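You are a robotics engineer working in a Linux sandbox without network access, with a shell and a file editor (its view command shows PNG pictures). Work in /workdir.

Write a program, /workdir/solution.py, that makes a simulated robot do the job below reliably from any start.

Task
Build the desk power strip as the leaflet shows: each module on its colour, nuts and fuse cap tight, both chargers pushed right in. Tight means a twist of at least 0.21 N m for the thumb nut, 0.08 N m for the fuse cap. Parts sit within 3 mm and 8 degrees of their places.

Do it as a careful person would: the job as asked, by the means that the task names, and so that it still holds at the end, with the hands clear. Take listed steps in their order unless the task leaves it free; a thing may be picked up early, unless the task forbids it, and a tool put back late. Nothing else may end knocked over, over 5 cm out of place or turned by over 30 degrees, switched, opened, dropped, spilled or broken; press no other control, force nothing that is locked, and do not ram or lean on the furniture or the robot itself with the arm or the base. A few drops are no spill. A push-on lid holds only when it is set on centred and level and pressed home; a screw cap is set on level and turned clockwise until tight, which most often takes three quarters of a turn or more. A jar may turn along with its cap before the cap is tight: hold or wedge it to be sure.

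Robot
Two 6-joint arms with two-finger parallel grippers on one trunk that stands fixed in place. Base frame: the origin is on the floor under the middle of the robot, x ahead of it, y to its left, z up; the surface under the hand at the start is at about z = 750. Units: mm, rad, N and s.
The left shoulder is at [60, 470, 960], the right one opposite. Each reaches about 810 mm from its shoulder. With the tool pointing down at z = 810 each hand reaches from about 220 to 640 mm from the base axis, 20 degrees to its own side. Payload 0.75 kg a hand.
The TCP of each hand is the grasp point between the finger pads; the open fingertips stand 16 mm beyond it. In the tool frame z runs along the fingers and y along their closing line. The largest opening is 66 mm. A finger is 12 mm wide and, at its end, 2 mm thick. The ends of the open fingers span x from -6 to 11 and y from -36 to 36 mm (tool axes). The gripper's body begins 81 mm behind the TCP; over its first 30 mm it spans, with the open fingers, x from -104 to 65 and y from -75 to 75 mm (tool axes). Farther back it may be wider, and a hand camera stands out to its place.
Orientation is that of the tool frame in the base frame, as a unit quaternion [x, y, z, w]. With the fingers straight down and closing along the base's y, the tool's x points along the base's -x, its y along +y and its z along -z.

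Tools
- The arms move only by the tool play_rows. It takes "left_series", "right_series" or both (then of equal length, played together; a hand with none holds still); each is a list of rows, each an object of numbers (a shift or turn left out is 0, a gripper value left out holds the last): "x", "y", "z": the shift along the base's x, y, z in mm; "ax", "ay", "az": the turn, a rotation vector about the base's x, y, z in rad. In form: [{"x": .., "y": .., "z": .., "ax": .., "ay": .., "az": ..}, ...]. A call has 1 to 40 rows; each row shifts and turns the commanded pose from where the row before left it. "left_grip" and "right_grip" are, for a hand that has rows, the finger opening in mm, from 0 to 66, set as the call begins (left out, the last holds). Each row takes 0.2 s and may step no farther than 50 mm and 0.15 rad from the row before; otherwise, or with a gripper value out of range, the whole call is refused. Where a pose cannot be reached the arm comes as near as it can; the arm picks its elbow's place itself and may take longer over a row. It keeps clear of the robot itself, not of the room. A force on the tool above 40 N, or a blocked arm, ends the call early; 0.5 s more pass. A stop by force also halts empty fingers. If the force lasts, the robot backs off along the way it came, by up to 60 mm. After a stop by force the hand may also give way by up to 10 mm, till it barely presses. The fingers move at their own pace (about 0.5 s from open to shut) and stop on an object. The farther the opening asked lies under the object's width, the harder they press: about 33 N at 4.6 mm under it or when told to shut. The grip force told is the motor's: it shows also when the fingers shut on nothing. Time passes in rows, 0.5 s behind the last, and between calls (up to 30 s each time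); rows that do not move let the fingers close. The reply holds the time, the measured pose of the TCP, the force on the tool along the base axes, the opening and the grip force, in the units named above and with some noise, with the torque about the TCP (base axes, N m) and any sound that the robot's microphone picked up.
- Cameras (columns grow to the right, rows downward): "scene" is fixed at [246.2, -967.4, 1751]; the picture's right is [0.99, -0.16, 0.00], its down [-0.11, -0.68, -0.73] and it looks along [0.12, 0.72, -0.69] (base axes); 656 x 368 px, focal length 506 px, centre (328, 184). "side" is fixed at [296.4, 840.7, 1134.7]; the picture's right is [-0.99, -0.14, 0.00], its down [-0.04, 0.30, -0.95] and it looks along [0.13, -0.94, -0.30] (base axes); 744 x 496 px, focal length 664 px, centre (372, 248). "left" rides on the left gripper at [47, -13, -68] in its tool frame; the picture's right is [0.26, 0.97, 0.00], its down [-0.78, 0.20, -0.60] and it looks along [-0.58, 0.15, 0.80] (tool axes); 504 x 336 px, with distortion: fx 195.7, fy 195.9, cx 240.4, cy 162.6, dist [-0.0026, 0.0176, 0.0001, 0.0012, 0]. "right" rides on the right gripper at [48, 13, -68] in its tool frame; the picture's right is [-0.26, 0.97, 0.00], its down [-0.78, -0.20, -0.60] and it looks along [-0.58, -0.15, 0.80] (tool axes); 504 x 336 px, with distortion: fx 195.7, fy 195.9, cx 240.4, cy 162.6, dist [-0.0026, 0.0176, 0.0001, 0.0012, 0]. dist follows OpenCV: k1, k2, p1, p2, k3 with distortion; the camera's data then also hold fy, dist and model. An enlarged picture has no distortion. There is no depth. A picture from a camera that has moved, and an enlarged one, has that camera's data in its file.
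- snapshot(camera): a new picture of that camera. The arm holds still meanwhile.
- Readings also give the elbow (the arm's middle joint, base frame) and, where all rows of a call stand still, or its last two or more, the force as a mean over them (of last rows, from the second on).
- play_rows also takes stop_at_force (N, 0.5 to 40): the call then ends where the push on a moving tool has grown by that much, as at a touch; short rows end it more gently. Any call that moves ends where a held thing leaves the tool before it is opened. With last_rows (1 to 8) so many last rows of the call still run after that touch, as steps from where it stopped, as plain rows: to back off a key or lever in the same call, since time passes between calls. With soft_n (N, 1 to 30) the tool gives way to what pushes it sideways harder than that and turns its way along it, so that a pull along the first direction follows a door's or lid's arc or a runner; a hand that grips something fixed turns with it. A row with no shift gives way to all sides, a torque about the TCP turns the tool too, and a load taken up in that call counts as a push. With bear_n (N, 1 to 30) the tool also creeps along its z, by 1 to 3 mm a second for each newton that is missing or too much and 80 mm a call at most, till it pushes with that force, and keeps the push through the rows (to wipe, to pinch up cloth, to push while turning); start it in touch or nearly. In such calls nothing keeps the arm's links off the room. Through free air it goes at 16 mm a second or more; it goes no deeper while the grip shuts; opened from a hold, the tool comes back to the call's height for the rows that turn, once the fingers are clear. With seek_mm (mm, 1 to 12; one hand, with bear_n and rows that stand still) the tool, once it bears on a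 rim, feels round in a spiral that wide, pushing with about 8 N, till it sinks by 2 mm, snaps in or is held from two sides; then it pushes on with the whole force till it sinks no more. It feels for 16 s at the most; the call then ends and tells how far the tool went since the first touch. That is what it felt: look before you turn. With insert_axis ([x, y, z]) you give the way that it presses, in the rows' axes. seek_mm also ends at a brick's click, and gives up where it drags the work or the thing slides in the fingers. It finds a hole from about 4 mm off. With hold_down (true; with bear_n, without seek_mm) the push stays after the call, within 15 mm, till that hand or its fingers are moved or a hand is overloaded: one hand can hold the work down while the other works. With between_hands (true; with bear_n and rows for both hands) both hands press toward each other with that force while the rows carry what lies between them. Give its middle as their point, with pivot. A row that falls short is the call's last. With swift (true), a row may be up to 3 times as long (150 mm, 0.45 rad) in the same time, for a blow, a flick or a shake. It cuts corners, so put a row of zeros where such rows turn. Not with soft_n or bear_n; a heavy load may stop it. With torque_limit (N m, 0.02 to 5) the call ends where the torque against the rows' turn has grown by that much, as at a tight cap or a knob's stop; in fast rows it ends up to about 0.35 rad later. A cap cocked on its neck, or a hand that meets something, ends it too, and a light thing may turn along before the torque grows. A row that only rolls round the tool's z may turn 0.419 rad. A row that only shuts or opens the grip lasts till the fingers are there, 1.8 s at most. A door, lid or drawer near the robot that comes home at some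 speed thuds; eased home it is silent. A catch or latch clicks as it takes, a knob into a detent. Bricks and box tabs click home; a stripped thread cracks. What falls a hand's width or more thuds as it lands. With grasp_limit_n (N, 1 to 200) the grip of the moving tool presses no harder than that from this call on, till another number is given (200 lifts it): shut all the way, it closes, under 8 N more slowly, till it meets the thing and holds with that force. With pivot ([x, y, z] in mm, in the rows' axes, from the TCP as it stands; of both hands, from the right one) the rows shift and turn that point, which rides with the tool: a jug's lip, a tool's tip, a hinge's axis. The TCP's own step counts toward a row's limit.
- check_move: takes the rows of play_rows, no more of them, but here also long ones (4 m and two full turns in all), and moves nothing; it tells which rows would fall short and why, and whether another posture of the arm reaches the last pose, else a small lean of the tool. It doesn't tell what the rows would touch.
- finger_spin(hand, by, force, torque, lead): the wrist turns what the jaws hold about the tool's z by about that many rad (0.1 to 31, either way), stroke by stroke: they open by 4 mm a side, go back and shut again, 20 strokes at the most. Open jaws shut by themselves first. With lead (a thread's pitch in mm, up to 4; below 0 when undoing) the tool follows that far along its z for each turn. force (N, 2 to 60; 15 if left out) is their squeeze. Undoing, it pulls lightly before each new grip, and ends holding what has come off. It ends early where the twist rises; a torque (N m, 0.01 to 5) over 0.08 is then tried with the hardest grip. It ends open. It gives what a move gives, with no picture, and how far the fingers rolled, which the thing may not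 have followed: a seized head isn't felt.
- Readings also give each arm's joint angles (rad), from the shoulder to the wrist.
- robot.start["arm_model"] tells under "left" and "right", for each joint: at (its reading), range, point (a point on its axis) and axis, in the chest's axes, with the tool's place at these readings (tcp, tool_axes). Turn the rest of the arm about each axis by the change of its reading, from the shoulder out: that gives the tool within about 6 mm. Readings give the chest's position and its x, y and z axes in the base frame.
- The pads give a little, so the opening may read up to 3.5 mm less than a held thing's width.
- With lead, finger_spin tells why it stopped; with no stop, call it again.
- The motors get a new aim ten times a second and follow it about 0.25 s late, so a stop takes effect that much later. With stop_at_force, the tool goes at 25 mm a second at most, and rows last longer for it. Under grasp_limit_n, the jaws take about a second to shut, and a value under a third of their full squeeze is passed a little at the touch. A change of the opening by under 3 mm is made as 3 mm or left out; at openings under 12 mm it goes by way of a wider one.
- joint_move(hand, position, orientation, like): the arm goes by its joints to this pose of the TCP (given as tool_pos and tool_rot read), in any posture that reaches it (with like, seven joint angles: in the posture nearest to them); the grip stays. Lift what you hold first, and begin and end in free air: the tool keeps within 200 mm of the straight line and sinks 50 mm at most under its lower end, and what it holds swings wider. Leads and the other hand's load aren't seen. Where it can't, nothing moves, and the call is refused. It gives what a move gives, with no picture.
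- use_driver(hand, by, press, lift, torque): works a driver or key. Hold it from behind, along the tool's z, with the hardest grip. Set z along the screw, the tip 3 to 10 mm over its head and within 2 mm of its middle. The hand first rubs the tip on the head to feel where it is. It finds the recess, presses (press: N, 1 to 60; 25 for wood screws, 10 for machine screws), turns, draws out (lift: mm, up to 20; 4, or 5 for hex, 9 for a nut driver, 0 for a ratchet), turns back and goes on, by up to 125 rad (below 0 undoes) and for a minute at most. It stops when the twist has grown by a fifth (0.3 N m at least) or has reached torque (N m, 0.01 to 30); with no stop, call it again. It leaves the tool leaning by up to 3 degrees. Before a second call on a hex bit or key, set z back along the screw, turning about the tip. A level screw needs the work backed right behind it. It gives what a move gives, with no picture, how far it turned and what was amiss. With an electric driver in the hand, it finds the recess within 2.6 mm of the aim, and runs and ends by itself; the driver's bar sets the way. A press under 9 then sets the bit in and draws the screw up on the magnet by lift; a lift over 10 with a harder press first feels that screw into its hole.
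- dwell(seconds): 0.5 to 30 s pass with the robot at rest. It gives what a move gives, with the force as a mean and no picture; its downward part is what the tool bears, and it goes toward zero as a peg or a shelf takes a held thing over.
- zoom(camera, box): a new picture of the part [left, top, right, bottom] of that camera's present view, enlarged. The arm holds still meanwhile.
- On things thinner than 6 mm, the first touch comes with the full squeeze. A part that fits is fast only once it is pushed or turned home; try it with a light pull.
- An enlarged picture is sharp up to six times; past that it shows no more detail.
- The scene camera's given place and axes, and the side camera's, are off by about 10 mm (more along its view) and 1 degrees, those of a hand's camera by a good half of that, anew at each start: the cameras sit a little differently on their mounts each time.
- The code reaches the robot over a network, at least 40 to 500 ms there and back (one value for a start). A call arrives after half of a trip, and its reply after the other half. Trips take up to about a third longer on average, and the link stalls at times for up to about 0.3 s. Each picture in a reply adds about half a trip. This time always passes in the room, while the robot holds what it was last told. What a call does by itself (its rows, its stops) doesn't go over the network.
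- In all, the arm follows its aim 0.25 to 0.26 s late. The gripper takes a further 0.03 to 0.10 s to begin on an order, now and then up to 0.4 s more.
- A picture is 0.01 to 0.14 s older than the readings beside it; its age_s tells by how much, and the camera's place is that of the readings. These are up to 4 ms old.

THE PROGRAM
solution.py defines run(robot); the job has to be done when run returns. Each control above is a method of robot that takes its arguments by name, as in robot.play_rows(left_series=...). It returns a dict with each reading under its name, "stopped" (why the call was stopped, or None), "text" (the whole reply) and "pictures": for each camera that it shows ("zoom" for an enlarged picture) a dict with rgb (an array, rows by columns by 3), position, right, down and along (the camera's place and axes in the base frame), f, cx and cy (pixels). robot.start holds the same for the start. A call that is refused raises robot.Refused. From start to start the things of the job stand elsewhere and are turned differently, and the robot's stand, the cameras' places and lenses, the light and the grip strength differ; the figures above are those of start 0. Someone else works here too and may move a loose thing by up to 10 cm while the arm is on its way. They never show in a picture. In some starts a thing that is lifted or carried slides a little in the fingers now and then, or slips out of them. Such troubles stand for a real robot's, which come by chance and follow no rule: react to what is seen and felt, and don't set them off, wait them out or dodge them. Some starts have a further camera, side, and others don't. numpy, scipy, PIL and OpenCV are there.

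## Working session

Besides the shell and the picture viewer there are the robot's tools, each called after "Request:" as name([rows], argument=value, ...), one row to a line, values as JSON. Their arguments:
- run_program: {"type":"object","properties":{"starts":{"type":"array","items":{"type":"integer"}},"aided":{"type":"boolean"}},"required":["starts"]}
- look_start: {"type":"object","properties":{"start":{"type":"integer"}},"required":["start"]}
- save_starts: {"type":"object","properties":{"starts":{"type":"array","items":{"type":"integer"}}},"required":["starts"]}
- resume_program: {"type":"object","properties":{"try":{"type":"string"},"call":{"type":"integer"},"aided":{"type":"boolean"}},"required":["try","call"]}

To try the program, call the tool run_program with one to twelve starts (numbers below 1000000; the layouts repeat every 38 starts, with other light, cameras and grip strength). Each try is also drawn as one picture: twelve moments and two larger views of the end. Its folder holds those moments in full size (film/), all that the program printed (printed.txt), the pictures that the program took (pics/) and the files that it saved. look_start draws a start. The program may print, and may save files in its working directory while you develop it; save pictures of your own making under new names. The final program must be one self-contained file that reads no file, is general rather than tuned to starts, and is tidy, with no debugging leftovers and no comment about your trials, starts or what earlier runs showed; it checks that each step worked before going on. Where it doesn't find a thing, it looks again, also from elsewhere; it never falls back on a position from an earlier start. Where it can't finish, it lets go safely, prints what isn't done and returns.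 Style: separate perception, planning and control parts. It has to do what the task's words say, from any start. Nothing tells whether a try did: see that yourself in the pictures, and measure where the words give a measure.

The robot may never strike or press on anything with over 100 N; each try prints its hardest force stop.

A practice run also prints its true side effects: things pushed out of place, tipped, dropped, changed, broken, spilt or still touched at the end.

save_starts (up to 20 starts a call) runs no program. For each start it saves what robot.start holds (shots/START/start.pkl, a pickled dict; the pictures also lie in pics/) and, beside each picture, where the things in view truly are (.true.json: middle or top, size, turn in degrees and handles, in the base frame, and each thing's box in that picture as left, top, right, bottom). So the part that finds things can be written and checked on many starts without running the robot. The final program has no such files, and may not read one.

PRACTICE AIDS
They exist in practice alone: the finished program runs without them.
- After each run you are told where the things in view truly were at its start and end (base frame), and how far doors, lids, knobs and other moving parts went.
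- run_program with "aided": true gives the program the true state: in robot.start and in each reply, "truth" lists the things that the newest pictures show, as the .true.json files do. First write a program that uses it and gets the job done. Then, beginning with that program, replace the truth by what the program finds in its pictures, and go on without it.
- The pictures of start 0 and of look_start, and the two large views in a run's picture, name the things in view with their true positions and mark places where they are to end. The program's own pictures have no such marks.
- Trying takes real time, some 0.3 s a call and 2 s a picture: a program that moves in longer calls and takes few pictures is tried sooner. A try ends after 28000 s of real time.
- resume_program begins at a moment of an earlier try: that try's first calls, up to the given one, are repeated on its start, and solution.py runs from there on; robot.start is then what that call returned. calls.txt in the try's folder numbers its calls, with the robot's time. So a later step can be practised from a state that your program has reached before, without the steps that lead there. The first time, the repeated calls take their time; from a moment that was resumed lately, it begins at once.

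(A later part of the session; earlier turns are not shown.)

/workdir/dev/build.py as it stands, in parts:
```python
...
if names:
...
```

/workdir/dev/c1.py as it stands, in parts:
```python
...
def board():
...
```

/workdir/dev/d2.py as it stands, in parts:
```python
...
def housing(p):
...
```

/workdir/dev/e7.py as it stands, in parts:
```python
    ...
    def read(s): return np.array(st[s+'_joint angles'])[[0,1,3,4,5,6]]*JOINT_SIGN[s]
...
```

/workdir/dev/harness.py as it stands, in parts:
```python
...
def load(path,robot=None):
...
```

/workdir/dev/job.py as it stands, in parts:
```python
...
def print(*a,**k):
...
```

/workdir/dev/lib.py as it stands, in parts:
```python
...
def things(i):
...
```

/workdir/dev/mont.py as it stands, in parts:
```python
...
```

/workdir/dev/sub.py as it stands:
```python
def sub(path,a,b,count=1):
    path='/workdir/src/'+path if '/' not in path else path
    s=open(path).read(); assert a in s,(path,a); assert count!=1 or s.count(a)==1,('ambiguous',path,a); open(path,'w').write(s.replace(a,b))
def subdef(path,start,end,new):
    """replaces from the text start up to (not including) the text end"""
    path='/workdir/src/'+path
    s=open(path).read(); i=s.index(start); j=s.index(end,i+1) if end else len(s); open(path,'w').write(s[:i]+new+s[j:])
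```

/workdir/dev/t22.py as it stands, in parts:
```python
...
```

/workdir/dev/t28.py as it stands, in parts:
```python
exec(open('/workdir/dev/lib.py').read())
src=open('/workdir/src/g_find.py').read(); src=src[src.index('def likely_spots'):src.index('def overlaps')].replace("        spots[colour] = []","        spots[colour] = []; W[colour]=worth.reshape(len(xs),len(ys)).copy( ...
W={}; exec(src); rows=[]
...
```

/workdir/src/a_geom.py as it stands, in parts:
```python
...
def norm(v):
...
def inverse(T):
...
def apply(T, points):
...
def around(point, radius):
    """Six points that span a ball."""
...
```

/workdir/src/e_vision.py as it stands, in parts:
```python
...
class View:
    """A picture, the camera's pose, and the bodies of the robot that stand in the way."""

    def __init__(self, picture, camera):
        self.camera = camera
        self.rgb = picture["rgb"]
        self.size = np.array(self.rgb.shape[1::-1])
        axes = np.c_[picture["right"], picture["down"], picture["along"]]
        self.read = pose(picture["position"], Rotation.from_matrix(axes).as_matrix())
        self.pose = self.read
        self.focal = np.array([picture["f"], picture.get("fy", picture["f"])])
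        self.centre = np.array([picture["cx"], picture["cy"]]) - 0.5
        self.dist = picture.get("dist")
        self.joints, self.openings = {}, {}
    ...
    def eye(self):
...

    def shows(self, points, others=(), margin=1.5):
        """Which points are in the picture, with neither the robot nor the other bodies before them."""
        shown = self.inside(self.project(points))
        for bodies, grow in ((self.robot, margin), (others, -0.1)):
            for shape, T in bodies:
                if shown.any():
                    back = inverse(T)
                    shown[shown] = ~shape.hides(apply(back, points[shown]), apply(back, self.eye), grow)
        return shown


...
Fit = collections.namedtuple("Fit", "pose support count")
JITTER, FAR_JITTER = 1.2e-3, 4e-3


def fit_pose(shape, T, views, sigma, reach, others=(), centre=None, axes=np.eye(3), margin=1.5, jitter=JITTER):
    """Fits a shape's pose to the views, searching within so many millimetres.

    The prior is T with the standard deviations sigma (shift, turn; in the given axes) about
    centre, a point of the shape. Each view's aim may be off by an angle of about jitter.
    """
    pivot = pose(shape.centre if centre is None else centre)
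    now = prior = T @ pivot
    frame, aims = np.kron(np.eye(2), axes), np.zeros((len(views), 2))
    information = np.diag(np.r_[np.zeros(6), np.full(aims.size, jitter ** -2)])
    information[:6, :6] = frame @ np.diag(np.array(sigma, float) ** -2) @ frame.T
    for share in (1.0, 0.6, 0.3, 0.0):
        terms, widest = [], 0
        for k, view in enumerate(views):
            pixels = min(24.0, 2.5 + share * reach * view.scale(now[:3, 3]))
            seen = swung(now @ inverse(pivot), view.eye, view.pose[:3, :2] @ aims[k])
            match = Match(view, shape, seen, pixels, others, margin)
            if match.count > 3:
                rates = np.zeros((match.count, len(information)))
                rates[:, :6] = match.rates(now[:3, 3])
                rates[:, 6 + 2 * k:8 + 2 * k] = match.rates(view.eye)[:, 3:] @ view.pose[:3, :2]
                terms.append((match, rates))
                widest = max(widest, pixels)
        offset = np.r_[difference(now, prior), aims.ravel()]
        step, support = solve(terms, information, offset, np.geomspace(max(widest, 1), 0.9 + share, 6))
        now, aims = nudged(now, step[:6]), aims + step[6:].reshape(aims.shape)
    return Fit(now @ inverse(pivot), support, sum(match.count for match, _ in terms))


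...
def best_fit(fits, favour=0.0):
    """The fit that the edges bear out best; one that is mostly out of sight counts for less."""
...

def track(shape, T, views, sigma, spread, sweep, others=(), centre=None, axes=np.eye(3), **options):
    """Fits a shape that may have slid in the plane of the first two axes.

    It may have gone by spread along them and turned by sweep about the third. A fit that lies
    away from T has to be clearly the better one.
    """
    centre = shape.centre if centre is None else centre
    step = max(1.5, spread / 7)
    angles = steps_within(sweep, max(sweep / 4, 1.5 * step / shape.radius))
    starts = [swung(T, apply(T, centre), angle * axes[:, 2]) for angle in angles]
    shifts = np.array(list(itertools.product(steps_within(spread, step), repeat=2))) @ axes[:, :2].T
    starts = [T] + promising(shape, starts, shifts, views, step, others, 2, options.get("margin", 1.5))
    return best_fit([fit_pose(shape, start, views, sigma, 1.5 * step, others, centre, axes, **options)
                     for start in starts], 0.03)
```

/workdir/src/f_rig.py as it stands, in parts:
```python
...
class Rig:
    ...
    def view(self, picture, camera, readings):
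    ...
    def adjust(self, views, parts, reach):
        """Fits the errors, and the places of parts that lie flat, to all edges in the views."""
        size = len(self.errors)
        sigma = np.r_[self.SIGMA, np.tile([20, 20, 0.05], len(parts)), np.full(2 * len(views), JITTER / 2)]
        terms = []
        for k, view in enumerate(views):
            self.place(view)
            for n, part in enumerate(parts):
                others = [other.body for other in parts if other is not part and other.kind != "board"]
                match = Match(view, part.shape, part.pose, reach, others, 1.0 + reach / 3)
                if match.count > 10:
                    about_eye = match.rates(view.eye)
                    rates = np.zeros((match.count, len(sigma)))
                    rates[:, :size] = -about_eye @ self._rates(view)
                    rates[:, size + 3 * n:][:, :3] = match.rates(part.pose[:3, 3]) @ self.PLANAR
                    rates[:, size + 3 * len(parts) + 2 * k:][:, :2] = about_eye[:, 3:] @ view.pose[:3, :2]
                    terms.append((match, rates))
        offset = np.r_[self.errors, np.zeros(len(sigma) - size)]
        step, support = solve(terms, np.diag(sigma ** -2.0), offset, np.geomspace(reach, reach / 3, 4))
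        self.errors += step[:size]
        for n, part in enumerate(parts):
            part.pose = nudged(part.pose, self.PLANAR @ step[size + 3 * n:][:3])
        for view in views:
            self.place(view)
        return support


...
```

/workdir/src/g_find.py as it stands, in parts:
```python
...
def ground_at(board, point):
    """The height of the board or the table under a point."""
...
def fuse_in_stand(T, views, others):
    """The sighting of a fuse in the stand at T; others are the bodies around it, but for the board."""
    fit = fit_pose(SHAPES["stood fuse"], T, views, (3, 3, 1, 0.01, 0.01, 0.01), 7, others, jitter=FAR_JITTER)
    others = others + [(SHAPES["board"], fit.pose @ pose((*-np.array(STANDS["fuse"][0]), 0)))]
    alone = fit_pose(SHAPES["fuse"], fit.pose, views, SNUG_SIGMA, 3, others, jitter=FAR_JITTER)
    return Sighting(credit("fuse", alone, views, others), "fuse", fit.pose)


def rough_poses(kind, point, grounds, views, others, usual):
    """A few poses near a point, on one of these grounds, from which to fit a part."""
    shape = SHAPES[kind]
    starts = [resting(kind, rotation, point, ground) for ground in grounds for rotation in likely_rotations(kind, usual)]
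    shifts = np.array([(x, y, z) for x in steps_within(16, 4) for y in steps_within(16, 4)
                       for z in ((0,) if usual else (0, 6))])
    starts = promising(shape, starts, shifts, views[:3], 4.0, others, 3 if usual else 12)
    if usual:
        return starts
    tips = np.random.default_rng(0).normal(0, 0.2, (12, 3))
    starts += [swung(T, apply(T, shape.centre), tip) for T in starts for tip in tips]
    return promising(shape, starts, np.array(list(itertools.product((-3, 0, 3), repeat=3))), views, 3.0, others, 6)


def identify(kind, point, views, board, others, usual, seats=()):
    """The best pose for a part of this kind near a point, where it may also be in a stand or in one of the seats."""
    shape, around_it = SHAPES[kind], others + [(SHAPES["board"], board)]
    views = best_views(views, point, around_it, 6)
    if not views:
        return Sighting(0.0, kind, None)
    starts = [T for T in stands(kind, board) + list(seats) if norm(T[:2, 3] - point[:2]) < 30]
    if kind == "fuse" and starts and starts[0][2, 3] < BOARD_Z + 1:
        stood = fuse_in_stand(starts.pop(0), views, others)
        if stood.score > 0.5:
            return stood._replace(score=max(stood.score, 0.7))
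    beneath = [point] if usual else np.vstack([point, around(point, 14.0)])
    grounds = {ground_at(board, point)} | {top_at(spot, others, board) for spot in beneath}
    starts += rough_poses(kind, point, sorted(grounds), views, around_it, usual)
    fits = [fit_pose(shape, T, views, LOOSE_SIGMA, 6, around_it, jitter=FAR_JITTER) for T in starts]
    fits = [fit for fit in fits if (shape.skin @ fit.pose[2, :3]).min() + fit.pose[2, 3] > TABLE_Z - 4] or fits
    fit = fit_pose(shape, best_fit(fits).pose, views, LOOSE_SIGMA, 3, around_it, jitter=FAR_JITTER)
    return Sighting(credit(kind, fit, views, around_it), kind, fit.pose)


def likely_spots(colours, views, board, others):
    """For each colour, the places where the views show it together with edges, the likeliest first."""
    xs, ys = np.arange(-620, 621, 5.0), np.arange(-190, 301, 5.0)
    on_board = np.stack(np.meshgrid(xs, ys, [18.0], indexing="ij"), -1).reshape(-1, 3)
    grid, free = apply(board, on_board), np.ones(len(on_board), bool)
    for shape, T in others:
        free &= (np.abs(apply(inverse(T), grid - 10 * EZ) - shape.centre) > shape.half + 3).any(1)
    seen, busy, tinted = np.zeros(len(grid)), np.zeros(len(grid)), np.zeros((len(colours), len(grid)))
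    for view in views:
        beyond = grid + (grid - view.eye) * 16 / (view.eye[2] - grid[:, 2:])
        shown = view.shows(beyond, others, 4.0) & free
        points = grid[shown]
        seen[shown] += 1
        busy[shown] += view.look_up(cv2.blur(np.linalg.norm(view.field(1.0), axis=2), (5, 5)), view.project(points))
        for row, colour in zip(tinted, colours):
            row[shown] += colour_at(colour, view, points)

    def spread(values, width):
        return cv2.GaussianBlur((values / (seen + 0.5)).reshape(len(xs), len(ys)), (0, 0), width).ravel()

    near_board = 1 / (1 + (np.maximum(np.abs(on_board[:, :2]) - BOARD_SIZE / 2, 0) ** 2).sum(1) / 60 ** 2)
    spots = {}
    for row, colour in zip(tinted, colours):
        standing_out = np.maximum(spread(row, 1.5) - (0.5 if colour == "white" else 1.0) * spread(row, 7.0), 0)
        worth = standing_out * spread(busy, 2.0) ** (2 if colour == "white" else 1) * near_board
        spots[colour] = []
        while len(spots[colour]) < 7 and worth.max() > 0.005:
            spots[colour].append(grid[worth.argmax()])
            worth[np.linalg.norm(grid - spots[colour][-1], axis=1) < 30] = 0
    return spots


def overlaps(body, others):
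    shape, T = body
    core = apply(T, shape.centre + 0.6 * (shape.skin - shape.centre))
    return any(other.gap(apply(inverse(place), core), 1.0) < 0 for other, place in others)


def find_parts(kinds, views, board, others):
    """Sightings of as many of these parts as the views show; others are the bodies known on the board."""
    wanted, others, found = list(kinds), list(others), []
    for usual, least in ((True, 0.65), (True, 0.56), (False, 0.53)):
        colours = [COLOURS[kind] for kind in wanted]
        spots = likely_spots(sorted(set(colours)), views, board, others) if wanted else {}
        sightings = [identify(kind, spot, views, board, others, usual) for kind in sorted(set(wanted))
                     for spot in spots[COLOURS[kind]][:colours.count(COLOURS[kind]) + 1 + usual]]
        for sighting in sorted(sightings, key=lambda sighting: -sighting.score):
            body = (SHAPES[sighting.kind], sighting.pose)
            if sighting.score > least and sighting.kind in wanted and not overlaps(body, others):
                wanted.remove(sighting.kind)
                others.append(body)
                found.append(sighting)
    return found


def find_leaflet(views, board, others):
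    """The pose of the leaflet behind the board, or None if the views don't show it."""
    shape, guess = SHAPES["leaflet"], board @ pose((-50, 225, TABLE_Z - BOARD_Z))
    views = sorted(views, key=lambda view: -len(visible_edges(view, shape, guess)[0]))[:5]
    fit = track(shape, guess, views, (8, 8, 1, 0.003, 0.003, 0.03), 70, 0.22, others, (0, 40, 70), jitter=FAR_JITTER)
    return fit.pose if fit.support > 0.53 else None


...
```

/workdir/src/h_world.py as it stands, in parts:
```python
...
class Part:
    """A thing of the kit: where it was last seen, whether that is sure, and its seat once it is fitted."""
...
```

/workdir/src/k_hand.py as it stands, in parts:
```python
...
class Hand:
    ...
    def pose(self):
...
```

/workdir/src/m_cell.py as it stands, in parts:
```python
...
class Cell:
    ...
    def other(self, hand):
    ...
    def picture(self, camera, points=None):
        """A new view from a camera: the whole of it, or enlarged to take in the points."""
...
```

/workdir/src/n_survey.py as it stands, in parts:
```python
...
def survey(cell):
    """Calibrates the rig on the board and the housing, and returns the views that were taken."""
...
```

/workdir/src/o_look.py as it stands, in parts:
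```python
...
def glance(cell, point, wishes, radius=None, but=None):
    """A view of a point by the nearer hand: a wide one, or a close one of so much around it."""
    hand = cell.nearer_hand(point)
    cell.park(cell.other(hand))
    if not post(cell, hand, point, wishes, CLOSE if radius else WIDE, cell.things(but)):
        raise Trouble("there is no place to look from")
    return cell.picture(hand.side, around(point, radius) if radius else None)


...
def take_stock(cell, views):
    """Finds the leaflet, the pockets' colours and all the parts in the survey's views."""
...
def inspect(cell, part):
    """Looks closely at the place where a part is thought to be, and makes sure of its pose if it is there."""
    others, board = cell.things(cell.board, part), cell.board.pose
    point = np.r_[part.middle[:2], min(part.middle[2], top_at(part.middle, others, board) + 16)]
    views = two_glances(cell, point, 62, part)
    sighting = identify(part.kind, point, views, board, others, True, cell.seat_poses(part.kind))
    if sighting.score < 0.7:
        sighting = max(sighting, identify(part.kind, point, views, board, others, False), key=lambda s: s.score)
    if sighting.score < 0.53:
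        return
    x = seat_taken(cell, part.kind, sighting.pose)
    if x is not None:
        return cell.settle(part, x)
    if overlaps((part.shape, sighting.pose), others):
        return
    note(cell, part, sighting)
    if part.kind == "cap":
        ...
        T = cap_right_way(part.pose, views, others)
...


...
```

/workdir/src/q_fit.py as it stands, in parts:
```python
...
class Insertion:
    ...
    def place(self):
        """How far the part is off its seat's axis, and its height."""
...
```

View /tmp/m.jpg

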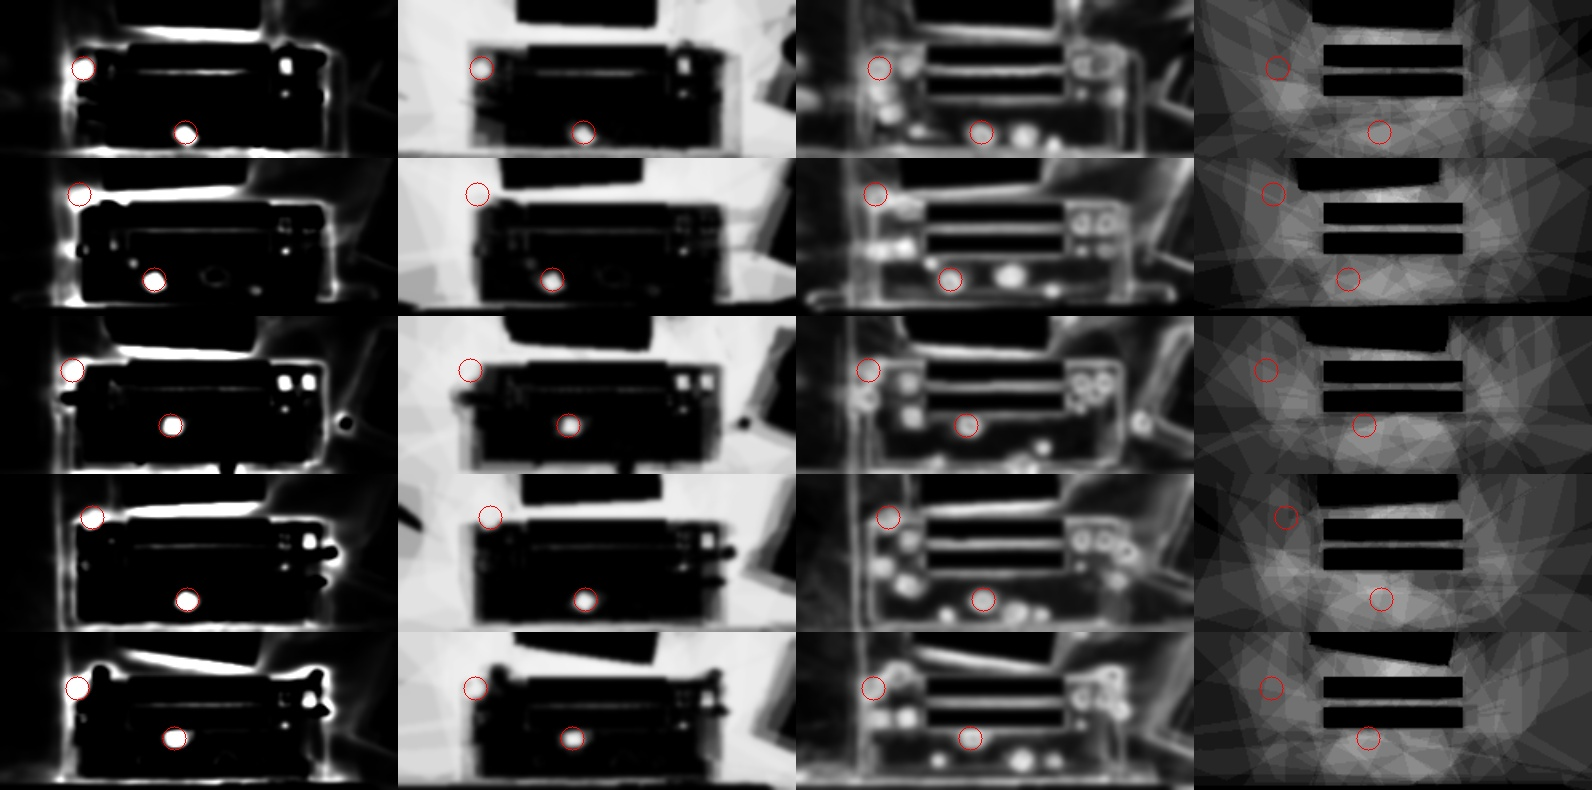

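```bash
cd /workdir; python3 - <<'EOF'
exec(open('/workdir/dev/sub.py').read())
subdef('g_find.py','    def spread(values, width):','def overlaps','''    def spread(values, width):
        return cv2.GaussianBlur((values / (seen + 0.5)).reshape(len(xs), len(ys)), (0, 0), width)

    def without_ridges(image):
        ridges = [cv2.morphologyEx(image, cv2.MORPH_OPEN, np.ones(size, np.uint8)) for size in ((17, 1), (1, 17))]
        return (image - np.maximum(*ridges)).ravel()

    near_board = 1 / (1 + (np.maximum(np.abs(on_board[:, :2]) - BOARD_SIZE / 2, 0) ** 2).sum(1) / 60 ** 2)
    spots = {}
    for row, colour in zip(tinted, colours):
        standing_out = np.maximum(spread(row, 1.5) - (0.5 if colour == "white" else 1.0) * spread(row, 7.0), 0)
        worth = without_ridges(standing_out * spread(busy, 2.0) ** (2 if colour == "white" else 1)) * near_board
        spots[colour] = []
        while len(spots[colour]) < 7 and worth.max() > 0.004:
            spots[colour].append(grid[worth.argmax()])
            worth[np.linalg.norm(grid - spots[colour][-1], axis=1) < 30] = 0
    return spots


''')
sub('g_find.py','''        shown = view.shows(beyond, others, 4.0) & free
''','''        shown = view.shows(beyond, others, 4.0) & free
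''')
sub('g_find.py','(np.abs(apply(inverse(T), grid - 10 * EZ) - shape.centre) > shape.half + 3).any(1)','(np.abs(apply(inverse(T), grid - 10 * EZ) - shape.centre) > shape.half + 3 + shape.radius / 15).any(1)')
sub('g_find.py','((True, 0.65), (True, 0.56), (False, 0.53))','((True, 0.65), (True, 0.58), (False, 0.58))')
EOF
export OMP_NUM_THREADS=1; python3 dev/t22.py 5 12 16 37 1 2 3 > /tmp/a.txt 2>&1 & python3 dev/t22.py 17 19 20 27 29 31 36 > /tmp/b.txt 2>&1; wait; cat /tmp/a.txt /tmp/b.txt
```

```text
stood 0.36 5 14s True ['charging module e0 False', 'fuse e1 False']
stood 0.64 12 14s True ['network module e3 False', 'charger e4 False']
stood 0.22 16 25s True ['fuse e1 False', 'charger MISSING']
stood 0.68 37 15s True ['charger e5 False', 'charger e15 False']
stood 0.33 1 28s True ['socket module e468 False', 'nut e3 False', 'fuse e0 False', 'charger e6 False']
stood 0.55 2 25s True ['socket module e3 False', 'cap MISSING', 'charger e98 False', 'charger e7 False']
stood 0.66 3 22s True ['socket module e4 False', 'socket module e3 False', 'network module e3 False', 'nut e3 False', 'charger e5 False', 'charger e7 True']
stood 0.68 17 16s True ['charger e18 False']
stood 0.00 19 25s True ['fuse e-1 False', 'charger e9 False']
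stood 0.65 20 16s True ['switch module e4 False', 'network module e5 False', 'cap e8 False', 'charger e6 False', 'charger e11 False']
stood 0.69 27 15s True ['socket module e3 False', 'charger e4 False']
stood 0.73 29 28s True ['socket module e49 False']
stood 0.67 31 25s True ['socket module e3 False', 'charger e3 False']
stood 0.16 36 15s True ['fuse e1 False']
```

```bash
cd /workdir; sed -i 's| + 3 + shape.radius / 15).any(1)| + 3).any(1)|' src/g_find.py; cat > dev/t28.py <<'EOF'
exec(open('/workdir/dev/lib.py').read())
KINDS={'cover frame':'cover','thumb nut':'nut','phone charger':'charger','fuse cap':'cap'}
_i=identify
def identify(kind,point,views,board,others,usual,seats=()):
    r=_i(kind,point,views,board,others,usual,seats)
    if kind in K: print(' ',kind,usual,apply(inverse(board),point).round(0)[:2],'%.2f'%r.score,r.pose is not None and apply(inverse(board),apply(r.pose,SHAPES[kind].centre)).round(0))
    return r
for a in sys.argv[1:]:
    i,K=a.split(':'); i=int(i); K=[k for k in SHAPES if k in KIT and any(k.startswith(w) for w in K.split(','))]
    cell,views,_=load(glob.glob(f'/workdir/runs/0[12][68]_start{i}/survey.pkl')[0])
    for v in views: cell.rig.place(v)
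    cell.housing.seat=cell.board.seat=None; cell.leaflet=Part('leaflet')
    print(i,[(t['name'][:9],apply(inverse(cell.board.pose),t['centre']).round(0).tolist(),t['tilt']) for t in things(i) if KINDS.get(t['name'],t['name']) in K])
    take_stock(cell,views)
EOF
export OMP_NUM_THREADS=1; python3 dev/t28.py 16:charger 1:sock > /tmp/a.txt 2>&1 & python3 dev/t28.py 2:charger,cap 29:sock > /tmp/b.txt 2>&1; wait; cat /tmp/a.txt /tmp/b.txt
```

```text
16 [('phone cha', [307.0, 105.0, 21.0], 40), ('phone cha', [347.0, 104.0, 29.0], 0)]
  charger True [380.   0.] 0.42 [382.   7.   4.]
  charger True [340.  80.] 0.78 [347.  96.  28.]
  charger True [-345.  -65.] 0.07 [-331.  -63.   22.]
  charger True [305. 115.] 0.37 [303. 128.  14.]
  charger True [345. 115.] 0.79 [347.  96.  28.]
  charger True [380.   0.] 0.42 [382.   7.   4.]
  charger True [300. 105.] 0.47 [301.  90.   8.]
  charger True [325. 125.] 0.41 [313. 110.  26.]
  charger True [325.  85.] 0.78 [347.  96.  29.]
  charger False [300. 105.] 0.57 [306.  98.  18.]
  charger False [325. 125.] 0.63 [344. 116.  20.]
1 [('socket mo', [-371.0, 127.0, 17.0], 0), ('socket mo', [-53.0, -152.0, 17.0], 0)]
  socket module True [-375.  115.] 0.76 [-372.  128.   17.]
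  socket module True [340.  80.] 0.39 [343.  92.  12.]
  socket module True [ 160. -190.] 0.30 [ 153. -174.   10.]
  socket module True [-365.  150.] 0.76 [-372.  128.   17.]
  socket module True [340.  80.] 0.43 [343.  92.  12.]
  socket module True [345. 110.] 0.41 [343.  92.  11.]
  socket module True [405.  60.] 0.26 [392.  79.  24.]
  socket module False [340.  80.] 0.73 [346.  94.  22.]
  socket module False [345. 110.] 0.65 [346.  93.  23.]
2 [('phone cha', [283.0, 53.0, 13.0], 90), ('phone cha', [384.0, 104.0, 13.0], 90), ('fuse cap', [422.0, 16.0, 7.0], 89)]
  cap True [415.  15.] 0.62 [424.  12.   3.]
  cap True [375. 100.] 0.53 [388.  88.  20.]
  cap True [400.  80.] 0.52 [388.  88.  20.]
  cap True [265.  65.] 0.51 [278.  55.  17.]
  cap True [285.  40.] 0.49 [277.  55.  18.]
  charger True [415.  15.] 0.68 [426.  12.  -1.]
  charger True [375. 100.] 0.61 [386.  87.   8.]
  charger True [400.  80.] 0.67 [390. 100.   7.]
  charger True [265.  65.] 0.54 [281.  61.  13.]
  charger True [285.  40.] 0.66 [287.  49.   6.]
  cap True [265.  65.] 0.51 [278.  55.  17.]
  cap True [285.  40.] 0.49 [277.  55.  18.]
  cap True [-360.   50.] 0.00 [-372.   65.   15.]
  cap False [265.  65.] 0.47 [280.  51.  12.]
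  cap False [285.  40.] 0.47 [277.  55.  16.]
29 [('socket mo', [-371.0, 186.0, 16.0], 10), ('socket mo', [-137.0, -79.0, 17.0], 0)]
  socket module True [-130.  -80.] 0.76 [-139.  -87.   19.]
  socket module True [-160.  -80.] 0.73 [-138.  -87.   19.]
  socket module True [-140. -110.] 0.73 [-138.  -87.   19.]
  socket module True [-235.  165.] 0.15 [-241.  145.   17.]
  socket module True [-235.  165.] 0.19 [-241.  143.   18.]
  socket module True [-370.  155.] 0.53 [-356.  164.   19.]
  socket module True [-375. -155.] 0.33 [-363. -140.   15.]
  socket module False [-235.  165.] 0.52 [-226.  178.   23.]
  socket module False [-370.  155.] 0.53 [-354.  170.   19.]
```

```bash
cd /workdir; python3 - <<'EOF'
exec(open('/workdir/dev/sub.py').read())
import re
s=open('src/g_find.py').read().replace(', jitter=FAR_JITTER',''); open('src/g_find.py','w').write(s)
sub('e_vision.py','JITTER, FAR_JITTER = 1.2e-3, 4e-3\n','')
sub('e_vision.py',', margin=1.5, jitter=JITTER):',', margin=1.5):')
sub('e_vision.py','''    centre, a point of the shape. Each view's aim may be off by an angle of about jitter.''','''    centre, a point of the shape.''')
sub('e_vision.py','np.full(aims.size, jitter ** -2)','np.repeat([view.jitter for view in views], 2) ** -2')
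sub('e_vision.py','''    """A picture, the camera's pose, and the bodies of the robot that stand in the way."""

''','''    """A picture, the camera's pose, and the bodies of the robot that stand in the way."""

    jitter = 1.2e-3  # the angle by which the camera's aim may be off

''')
sub('e_vision.py','axes=np.eye(3), **options):','axes=np.eye(3), margin=1.5):')
sub('e_vision.py','''options.get("margin", 1.5))
    return best_fit([fit_pose(shape, start, views, sigma, 1.5 * step, others, centre, axes, **options)
                     for start in starts], 0.03)''','''margin)
    return best_fit([fit_pose(shape, start, views, sigma, 1.5 * step, others, centre, axes, margin)
                     for start in starts], 0.03)''')
sub('f_rig.py','JITTER / 2','View.jitter / 2')
sub('o_look.py','''    return cell.picture(hand.side, around(point, radius) if radius else None)
''','''    view = cell.picture(hand.side, around(point, radius) if radius else None)
    view.jitter = 3e-3
    return view
''')
sub('g_find.py','''    fits = [fit for fit in fits if (shape.skin @ fit.pose[2, :3]).min() + fit.pose[2, 3] > TABLE_Z - 4] or fits
''','''    fits = [fit for fit in fits if not sunken(shape, fit.pose, board)] or fits
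''')
sub('g_find.py','''def rough_poses(''','''def sunken(shape, T, board):
    points = apply(T, shape.skin)
    lowest = points[points[:, 2].argmin()]
    return lowest[2] < ground_at(board, lowest) - 5


def rough_poses(''')
EOF
export OMP_NUM_THREADS=1; python3 dev/t22.py 5 12 16 37 1 2 3 > /tmp/a.txt 2>&1 & python3 dev/t22.py 17 19 20 27 29 31 36 > /tmp/b.txt 2>&1; wait; cat /tmp/a.txt /tmp/b.txt
```

```text
stood 0.52 5 15s True ['charging module e1 False']
stood 0.65 12 16s True ['network module e3 False', 'charger e2 False']
stood 0.68 16 27s True ['charger MISSING']
stood 0.64 37 15s True ['charger e4 False']
stood 0.52 1 25s True ['socket module e467 False']
stood 0.49 2 28s True ['charger e4 False']
stood 0.58 3 22s True ['network module e3 False', 'nut e2 False']
stood 0.67 17 25s True ['charger e1 False']
stood 0.68 19 26s True ['charger e2 False', 'charger MISSING']
stood 0.62 20 27s True ['switch module e4 False', 'network module e5 False', 'cap e7 False', 'charger e5 False', 'charger e6 False']
stood 0.69 27 14s True ['charger e3 False']
stood 0.32 29 27s True ['socket module MISSING', 'network module e1 False', 'fuse e1 False']
stood 0.81 31 25s True ['charger e1 False']
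stood 0.29 36 14s True ['fuse e1 False']
```

```bash
cd /workdir; python3 - <<'EOF'
exec(open('/workdir/dev/sub.py').read())
subdef('g_find.py','def overlaps(','def find_leaflet','''def overlaps(sighting, others, board):
    """Whether a sighted part would reach deep into another body, or into a stand that isn't its own."""
    shape = SHAPES[sighting.kind]
    core = apply(sighting.pose, shape.centre + 0.6 * (shape.skin - shape.centre))
    others = others + [(SHAPES["board"], board)] * (sighting.kind not in STANDS)
    return any(other.gap(apply(inverse(place), core), 1.0) < 0 for other, place in others)


def find_parts(kinds, views, board, others):
    """Sightings of as many of these parts as the views show; others are the bodies known on the board."""
    wanted, others, found = list(kinds), list(others), []

    def accept(sightings, least):
        for sighting in sorted(sightings, key=lambda sighting: -sighting.score):
            if sighting.score > least and sighting.kind in wanted and not overlaps(sighting, others, board):
                wanted.remove(sighting.kind)
                others.append((SHAPES[sighting.kind], sighting.pose))
                found.append(sighting)

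    for usual, count, least in ((True, 6, 0.65), (True, 6, 0.57), (False, 3, 0.53)):
        colours, sightings = sorted({COLOURS[kind] for kind in wanted}), []
        for colour, spots in likely_spots(colours, views, board, others).items() if colours else ():
            for spot in spots[:count]:
                if all(norm(apply(seen.pose, SHAPES[seen.kind].centre) - spot) > 34 for seen in found):
                    sightings += [identify(kind, spot, views, board, others, usual)
                                  for kind in sorted(set(wanted)) if COLOURS[kind] == colour]
                    accept(sightings, 0.75)
        accept(sightings, least)
    return found


''')
sub('o_look.py','overlaps((part.shape, sighting.pose), others)','overlaps(sighting, others, board)')
EOF
export OMP_NUM_THREADS=1; python3 dev/t22.py 5 12 16 37 1 2 3 > /tmp/a.txt 2>&1 & python3 dev/t22.py 17 19 20 27 29 31 36 > /tmp/b.txt 2>&1; wait; cat /tmp/a.txt /tmp/b.txt;  python3 dev/t28.py 1:sock
```

```text
stood 0.52 5 11s True ['charging module e1 False']
stood 0.65 12 12s True ['network module e3 False', 'charger e2 False']
stood 0.68 16 24s True ['charger e2 False']
stood 0.64 37 11s True ['charger e4 False']
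stood 0.52 1 15s True []
stood 0.49 2 28s True ['charger e4 False']
stood 0.58 3 24s True ['network module e3 False', 'nut e2 False']
stood 0.67 17 26s True ['charger e1 False']
stood 0.68 19 21s True ['charger e2 False', 'charger MISSING']
stood 0.62 20 28s True ['switch module e4 False', 'network module e5 False', 'cap e7 False', 'charger e5 False', 'charger e6 False']
stood 0.69 27 10s True ['charger e3 False']
stood 0.32 29 27s True ['socket module e265 False', 'network module e1 False', 'fuse e1 False']
stood 0.81 31 19s True ['charger e1 False']
stood 0.29 36 8s True ['fuse e1 False']
1 [('socket mo', [-371.0, 127.0, 17.0], 0), ('socket mo', [-53.0, -152.0, 17.0], 0)]
  socket module True [-375.  115.] 0.76 [-372.  128.   17.]
  socket module True [340.  80.] 0.44 [346.  92.  12.]
  socket module True [ 160. -190.] 0.30 [ 172. -179.   12.]
  socket module True [405.  60.] 0.00 [386.  90.  14.]
  socket module True [ -25. -185.] 0.37 [ -33. -175.    7.]
  socket module True [340.  80.] 0.43 [343.  92.  12.]
  socket module True [345. 110.] 0.36 [341.  89.  20.]
  socket module True [ -25. -185.] 0.37 [ -33. -175.    7.]
  socket module True [ -70. -150.] 0.80 [ -54. -151.   18.]
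```

```bash
cd /workdir; python3 dev/build.py job troubles=5
```

```text
(no output)
```

Request:
run_program(starts=[12,0,5,1,2,7])

```text
start 12: the program ran to its end; ended at 1406 s after 640 calls; force stops 0; side effects: none; picture: runs/031_start12/film.png
truly, at the start (base frame, mm): strip housing middle [444.0, 45.0, 788.0], turned -91.0 degrees; fuse module middle [436.0, 319.0, 780.0], turned -45.0 degrees; switch module middle [256.0, -2.0, 774.0], turned -40.0 degrees; socket module middle [493.0, 408.0, 773.0], turned 141.0 degrees; socket module middle [248.0, 130.0, 773.0], turned 123.0 degrees; charging module middle [526.0, 305.0, 773.0], turned 43.0 degrees; network module middle [419.0, 448.0, 772.0], turned -20.0 degrees; cover frame middle [538.0, 39.0, 762.0], turned -91.0 degrees; fuse middle [412.0, -228.0, 772.0], turned -91.0 degrees; thumb nut middle [263.0, 203.0, 764.0], turned 120.0 degrees; phone charger middle [497.0, -230.0, 785.0], turned -91.0 degrees; thumb nut middle [384.0, -24.0, 764.0], turned -91.0 degrees; phone charger middle [495.0, -305.0, 785.0], turned -91.0 degrees; fuse cap middle [409.0, -320.0, 769.0], turned 129.0 degrees; green parts board middle [408.0, 42.0, 761.0], turned -91.0 degrees
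truly, at the end (base frame, mm): strip housing middle [446.0, 47.0, 788.0], turned -91.0 degrees; fuse module middle [447.0, 183.0, 794.0], turned -91.0 degrees; switch module middle [447.0, 127.0, 788.0], turned -91.0 degrees; socket module middle [446.0, 71.0, 787.0], turned 89.0 degrees; socket module middle [445.0, 15.0, 787.0], turned -91.0 degrees; charging module middle [445.0, -41.0, 787.0], turned 89.0 degrees; network module middle [444.0, -97.0, 787.0], turned -91.0 degrees; cover frame middle [446.0, 42.0, 796.0], turned -91.0 degrees; fuse middle [415.0, -227.0, 772.0], turned -91.0 degrees; thumb nut middle [448.0, 238.0, 810.0], turned -175.0 degrees; phone charger middle [500.0, -229.0, 785.0], turned -91.0 degrees; thumb nut middle [443.0, -152.0, 810.0], turned -95.0 degrees; phone charger middle [498.0, -304.0, 785.0], turned -91.0 degrees; fuse cap middle [414.0, -316.0, 769.0], turned 59.0 degrees; cloth middle [521.0, -685.0, 752.0], its own corners [[391.0, -490.0, 751.0], [440.0, -504.0, 751.0], [745.0, -710.0, 751.0], [731.0, -628.0, 751.0]], 54% lying open
truly, parts that move: spray trigger turns from 0 (shut) to 19 (open) degrees: -0 at the start, -0 to -0 on the way, -0 at the end
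Trying again: the socket module has left the left hand.
Trying again: the nut is stuck short of its seat.
Trying again: the fuse is not where it was.
Trying again: the fuse is not where it was.
Trying again: the fuse is not where it was.
Trying again: the fuse is not where it was.
Trying again: the fuse is not where it was.
Trying again: the fuse is not where it was.
Giving up: the fuse could not be fitted.
Not done: cap, charger, charger, fuse.
calls 640 cpu 54

start 0: the program ran to its end; ended at 1861 s after 760 calls; force stops 0; side effects: none; picture: runs/031_start0/film.png
truly, at the start (base frame, mm): strip housing middle [494.0, -28.0, 788.0], turned -91.0 degrees; fuse module middle [417.0, 320.0, 780.0], turned -107.0 degrees; switch module middle [331.0, -112.0, 774.0], turned 119.0 degrees; socket module middle [604.0, 346.0, 773.0], turned -97.0 degrees; socket module middle [321.0, 108.0, 773.0], turned 169.0 degrees; charging module middle [539.0, 236.0, 773.0], turned -177.0 degrees; network module middle [526.0, 338.0, 773.0], turned -114.0 degrees; cover frame middle [589.0, -33.0, 762.0], turned -91.0 degrees; fuse middle [465.0, -301.0, 772.0], turned -91.0 degrees; thumb nut middle [366.0, 208.0, 764.0], turned 77.0 degrees; phone charger middle [550.0, -302.0, 785.0], turned -91.0 degrees; thumb nut middle [394.0, -150.0, 764.0], turned 79.0 degrees; phone charger middle [549.0, -377.0, 785.0], turned -91.0 degrees; fuse cap middle [440.0, -409.0, 769.0], turned -70.0 degrees; green parts board middle [459.0, -31.0, 761.0], turned -91.0 degrees
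truly, at the end (base frame, mm): strip housing middle [496.0, -29.0, 788.0], turned -91.0 degrees; fuse module middle [500.0, 108.0, 794.0], turned -91.0 degrees; switch module middle [499.0, 52.0, 788.0], turned 89.0 degrees; socket module middle [497.0, -5.0, 787.0], turned -91.0 degrees; socket module middle [496.0, -60.0, 787.0], turned 89.0 degrees; charging module middle [495.0, -116.0, 787.0], turned 89.0 degrees; network module middle [494.0, -172.0, 787.0], turned -91.0 degrees; cover frame middle [498.0, -33.0, 796.0], turned -91.0 degrees; fuse middle [499.0, 108.0, 820.0], turned -17.0 degrees; thumb nut middle [501.0, 163.0, 810.0], turned 40.0 degrees; phone charger middle [497.0, -60.0, 817.0], turned -91.0 degrees; thumb nut middle [492.0, -227.0, 810.0], turned 12.0 degrees; phone charger middle [498.0, -4.0, 817.0], turned 89.0 degrees; fuse cap middle [500.0, 108.0, 823.0], turned 27.0 degrees; cloth middle [571.0, -736.0, 752.0], its own corners [[440.0, -540.0, 751.0], [490.0, -554.0, 751.0], [794.0, -761.0, 751.0], [781.0, -678.0, 751.0]], 54% lying open
truly, parts that move: spray trigger turns from 0 (shut) to 19 (open) degrees: -0 at the start, -0 to -0 on the way, -0 at the end
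Trying again: the socket module is not where it was.
Trying again: the cap's open end is not to be made out.
The power strip is built.
calls 760 cpu 63

start 5: the program ran to its end; ended at 1305 s after 599 calls; force stops 0; side effects: none; picture: runs/031_start5/film.png
truly, at the start (base frame, mm): strip housing middle [392.0, -76.0, 788.0], turned -90.0 degrees; fuse module middle [394.0, 197.0, 780.0], turned -169.0 degrees; switch module middle [256.0, -160.0, 774.0], turned -39.0 degrees; socket module middle [486.0, 295.0, 773.0], turned -123.0 degrees; socket module middle [328.0, -7.0, 773.0], turned 6.0 degrees; charging module middle [534.0, 227.0, 772.0], turned 82.0 degrees; network module middle [391.0, 279.0, 773.0], turned 88.0 degrees; cover frame middle [487.0, -80.0, 762.0], turned -90.0 degrees; fuse middle [366.0, -349.0, 772.0], turned -90.0 degrees; thumb nut middle [258.0, 102.0, 764.0], turned 151.0 degrees; phone charger middle [451.0, -350.0, 785.0], turned -90.0 degrees; thumb nut middle [252.0, -267.0, 764.0], turned -98.0 degrees; phone charger middle [523.0, -447.0, 769.0], turned -14.0 degrees; fuse cap middle [413.0, -473.0, 768.0], turned 141.0 degrees; green parts board middle [357.0, -79.0, 761.0], turned -90.0 degrees; leaflet middle [692.0, -53.0, 883.0], turned -99.0 degrees
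truly, at the end (base frame, mm): strip housing middle [395.0, -77.0, 788.0], turned -90.0 degrees; fuse module middle [395.0, 60.0, 794.0], turned 90.0 degrees; switch module middle [395.0, 4.0, 788.0], turned -90.0 degrees; socket module middle [395.0, -52.0, 787.0], turned 90.0 degrees; socket module middle [396.0, -108.0, 787.0], turned -90.0 degrees; charging module middle [396.0, -164.0, 787.0], turned -90.0 degrees; network module middle [396.0, -220.0, 787.0], turned -90.0 degrees; cover frame middle [396.0, -80.0, 796.0], turned -90.0 degrees; fuse middle [368.0, -350.0, 772.0], turned -90.0 degrees; thumb nut middle [394.0, 114.0, 810.0], turned 131.0 degrees; phone charger middle [453.0, -350.0, 785.0], turned -90.0 degrees; thumb nut middle [396.0, -275.0, 810.0], turned -175.0 degrees; phone charger middle [525.0, -448.0, 769.0], turned -15.0 degrees; fuse cap middle [414.0, -474.0, 768.0], turned 141.0 degrees; paper ball middle [480.0, 711.0, 766.0], turned -90.0 degrees; spray head middle [716.0, -386.0, 884.0], turned -71.0 degrees
truly, parts that move: spray trigger turns from 0 (shut) to 19 (open) degrees: -0 at the start, -0 to -0 on the way, -0 at the end
Trying again: the fuse is not where it was.
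Trying again: the fuse is not where it was.
Trying again: the fuse is not where it was.
Trying again: the fuse is not where it was.
Trying again: the fuse is not where it was.
Trying again: the fuse is not where it was.
Giving up: the fuse could not be fitted.
Not done: cap, charger, charger, fuse.
calls 599 cpu 38

start 1: the program ran to its end; ended at 1742 s after 983 calls; force stops 0; side effects: none; picture: runs/031_start1/film.png
truly, at the start (base frame, mm): strip housing middle [543.0, 94.0, 788.0], turned -89.0 degrees; fuse module middle [514.0, 360.0, 780.0], turned -93.0 degrees; switch module middle [410.0, 64.0, 774.0], turned 75.0 degrees; socket module middle [630.0, 463.0, 773.0], turned -62.0 degrees; socket module middle [356.0, 140.0, 773.0], turned 40.0 degrees; charging module middle [599.0, 361.0, 773.0], turned -89.0 degrees; network module middle [489.0, 459.0, 773.0], turned 70.0 degrees; cover frame middle [638.0, 92.0, 762.0], turned -89.0 degrees; fuse middle [522.0, -180.0, 772.0], turned -89.0 degrees; thumb nut middle [437.0, 320.0, 764.0], turned -110.0 degrees; phone charger middle [607.0, -179.0, 785.0], turned -89.0 degrees; thumb nut middle [341.0, -76.0, 764.0], turned 135.0 degrees; phone charger middle [610.0, -302.0, 769.0], turned -95.0 degrees; fuse cap middle [512.0, -267.0, 769.0], turned 4.0 degrees; green parts board middle [508.0, 90.0, 761.0], turned -89.0 degrees
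truly, at the end (base frame, mm): strip housing middle [549.0, 96.0, 788.0], turned -89.0 degrees; fuse module middle [546.0, 233.0, 794.0], turned -89.0 degrees; switch module middle [547.0, 177.0, 788.0], turned 91.0 degrees; socket module middle [549.0, 121.0, 787.0], turned -89.0 degrees; socket module middle [550.0, 65.0, 787.0], turned -89.0 degrees; charging module middle [552.0, 9.0, 787.0], turned -89.0 degrees; network module middle [553.0, -47.0, 787.0], turned -89.0 degrees; cover frame middle [550.0, 94.0, 796.0], turned -89.0 degrees; fuse middle [547.0, 233.0, 820.0], turned 86.0 degrees; thumb nut middle [554.0, -103.0, 810.0], turned 129.0 degrees; phone charger middle [612.0, -177.0, 785.0], turned -89.0 degrees; thumb nut middle [544.0, 287.0, 810.0], turned 134.0 degrees; phone charger middle [615.0, -301.0, 769.0], turned -94.0 degrees; fuse cap middle [546.0, 233.0, 823.0], turned 133.0 degrees; cloth middle [621.0, -636.0, 752.0], its own corners [[490.0, -440.0, 751.0], [540.0, -454.0, 751.0], [844.0, -661.0, 751.0], [831.0, -578.0, 751.0]], 54% lying open
truly, parts that move: spray trigger turns from 0 (shut) to 19 (open) degrees: -0 at the start, -0 to -0 on the way, -0 at the end
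Trying again: the cap is not in the fingers as it was.
Trying again: the cap is stuck short of its seat.
Trying again: the cap is stuck short of its seat.
Trying again: the cap is stuck short of its seat.
Trying again: the cap is stuck short of its seat.
Trying again: the cap is stuck short of its seat.
Giving up: the cap could not be fitted.
Not done: charger, charger, cap.
calls 983 cpu 75

start 2: the program ran to its end; ended at 1898 s after 934 calls; force stops 0; side effects: none; picture: runs/031_start2/film.png
truly, at the start (base frame, mm): strip housing middle [449.0, -75.0, 788.0], turned -89.0 degrees; fuse module middle [437.0, 188.0, 780.0], turned -14.0 degrees; switch module middle [293.0, -126.0, 774.0], turned -163.0 degrees; socket module middle [482.0, 287.0, 773.0], turned -5.0 degrees; socket module middle [326.0, 70.0, 773.0], turned -81.0 degrees; charging module middle [561.0, 200.0, 773.0], turned -180.0 degrees; network module middle [420.0, 271.0, 773.0], turned -85.0 degrees; cover frame middle [544.0, -77.0, 762.0], turned -89.0 degrees; fuse middle [427.0, -349.0, 772.0], turned -89.0 degrees; thumb nut middle [386.0, 118.0, 764.0], turned -149.0 degrees; phone charger middle [465.0, -364.0, 769.0], turned -23.0 degrees; thumb nut middle [314.0, -203.0, 764.0], turned 175.0 degrees; phone charger middle [516.0, -465.0, 769.0], turned -86.0 degrees; fuse cap middle [428.0, -503.0, 763.0], turned -93.0 degrees; green parts board middle [414.0, -79.0, 761.0], turned -89.0 degrees; leaflet middle [740.0, -66.0, 883.0], turned -80.0 degrees
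truly, at the end (base frame, mm): strip housing middle [454.0, -74.0, 788.0], turned -90.0 degrees; fuse module middle [453.0, 62.0, 794.0], turned -90.0 degrees; switch module middle [454.0, 6.0, 788.0], turned 90.0 degrees; socket module middle [455.0, -106.0, 787.0], turned -90.0 degrees; socket module middle [454.0, -50.0, 787.0], turned -90.0 degrees; charging module middle [455.0, -162.0, 787.0], turned 90.0 degrees; network module middle [456.0, -218.0, 787.0], turned 90.0 degrees; cover frame middle [455.0, -79.0, 796.0], turned -90.0 degrees; fuse middle [398.0, 34.0, 759.0], turned 167.0 degrees; thumb nut middle [453.0, 117.0, 810.0], turned 134.0 degrees; phone charger middle [455.0, -106.0, 817.0], turned 90.0 degrees; thumb nut middle [456.0, -273.0, 810.0], turned 98.0 degrees; phone charger middle [455.0, -50.0, 818.0], turned -90.0 degrees; fuse cap middle [453.0, 62.0, 823.0], turned -39.0 degrees; paper ball middle [530.0, 711.0, 766.0], turned -90.0 degrees; spray head middle [766.0, -386.0, 884.0], turned -71.0 degrees
truly, parts that move: spray trigger turns from 0 (shut) to 19 (open) degrees: -0 at the start, -0 to -0 on the way, -0 at the end
Trying again: the nut is stuck short of its seat.
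Trying again: the fuse is not where it was.
Trying again: the fuse is not where it was.
Trying again: the fuse is not where it was.
Trying again: the housing is not where it was.
Trying again: the left hand was stopped on its way: stopped in row 8 (left hand): the arm was blocked; the commanded pose is now the measured one.
Trying again: the left hand was stopped on its way: stopped in row 7 (left hand): the arm was blocked; the commanded pose is now the measured one.
Trying again: the cap is stuck short of its seat.
The power strip is built.
calls 934 cpu 74

start 7: the program ran to its end; ended at 1833 s after 815 calls; force stops 0; side effects: none; picture: runs/031_start7/film.png
truly, at the start (base frame, mm): strip housing middle [491.0, 31.0, 788.0], turned -91.0 degrees; fuse module middle [443.0, 324.0, 780.0], turned -169.0 degrees; switch module middle [328.0, 3.0, 774.0], turned 147.0 degrees; socket module middle [648.0, 363.0, 771.0], turned -11.0 degrees; socket module middle [394.0, 91.0, 773.0], turned 177.0 degrees; charging module middle [561.0, 314.0, 773.0], turned 34.0 degrees; network module middle [537.0, 423.0, 773.0], turned 77.0 degrees; cover frame middle [586.0, 25.0, 762.0], turned -91.0 degrees; fuse middle [460.0, -242.0, 772.0], turned -91.0 degrees; thumb nut middle [343.0, 214.0, 764.0], turned -97.0 degrees; phone charger middle [545.0, -244.0, 785.0], turned -91.0 degrees; thumb nut middle [384.0, -122.0, 764.0], turned 179.0 degrees; phone charger middle [543.0, -319.0, 785.0], turned -91.0 degrees; fuse cap middle [466.0, -299.0, 769.0], turned 69.0 degrees; green parts board middle [456.0, 28.0, 761.0], turned -91.0 degrees
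truly, at the end (base frame, mm): strip housing middle [497.0, 32.0, 788.0], turned -92.0 degrees; fuse module middle [502.0, 168.0, 794.0], turned 88.0 degrees; switch module middle [500.0, 112.0, 788.0], turned 88.0 degrees; socket module middle [498.0, 56.0, 787.0], turned -92.0 degrees; socket module middle [496.0, 0.0, 787.0], turned -92.0 degrees; charging module middle [494.0, -56.0, 787.0], turned 88.0 degrees; network module middle [493.0, -112.0, 787.0], turned 88.0 degrees; cover frame middle [498.0, 27.0, 796.0], turned -92.0 degrees; fuse middle [502.0, 169.0, 820.0], turned 90.0 degrees; thumb nut middle [503.0, 223.0, 810.0], turned -160.0 degrees; phone charger middle [497.0, 0.0, 818.0], turned -92.0 degrees; thumb nut middle [491.0, -166.0, 810.0], turned 102.0 degrees; phone charger middle [499.0, 56.0, 818.0], turned 88.0 degrees; fuse cap middle [502.0, 168.0, 823.0], turned 76.0 degrees; cloth middle [571.0, -685.0, 752.0], its own corners [[441.0, -490.0, 751.0], [490.0, -504.0, 751.0], [795.0, -710.0, 751.0], [781.0, -628.0, 751.0]], 54% lying open
truly, parts that move: spray trigger turns from 0 (shut) to 19 (open) degrees: -0 at the start, -0 to -0 on the way, -0 at the end
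Trying again: the socket module is not where it was.
Trying again: the nut is stuck short of its seat.
The power strip is built.
calls 815 cpu 71
```

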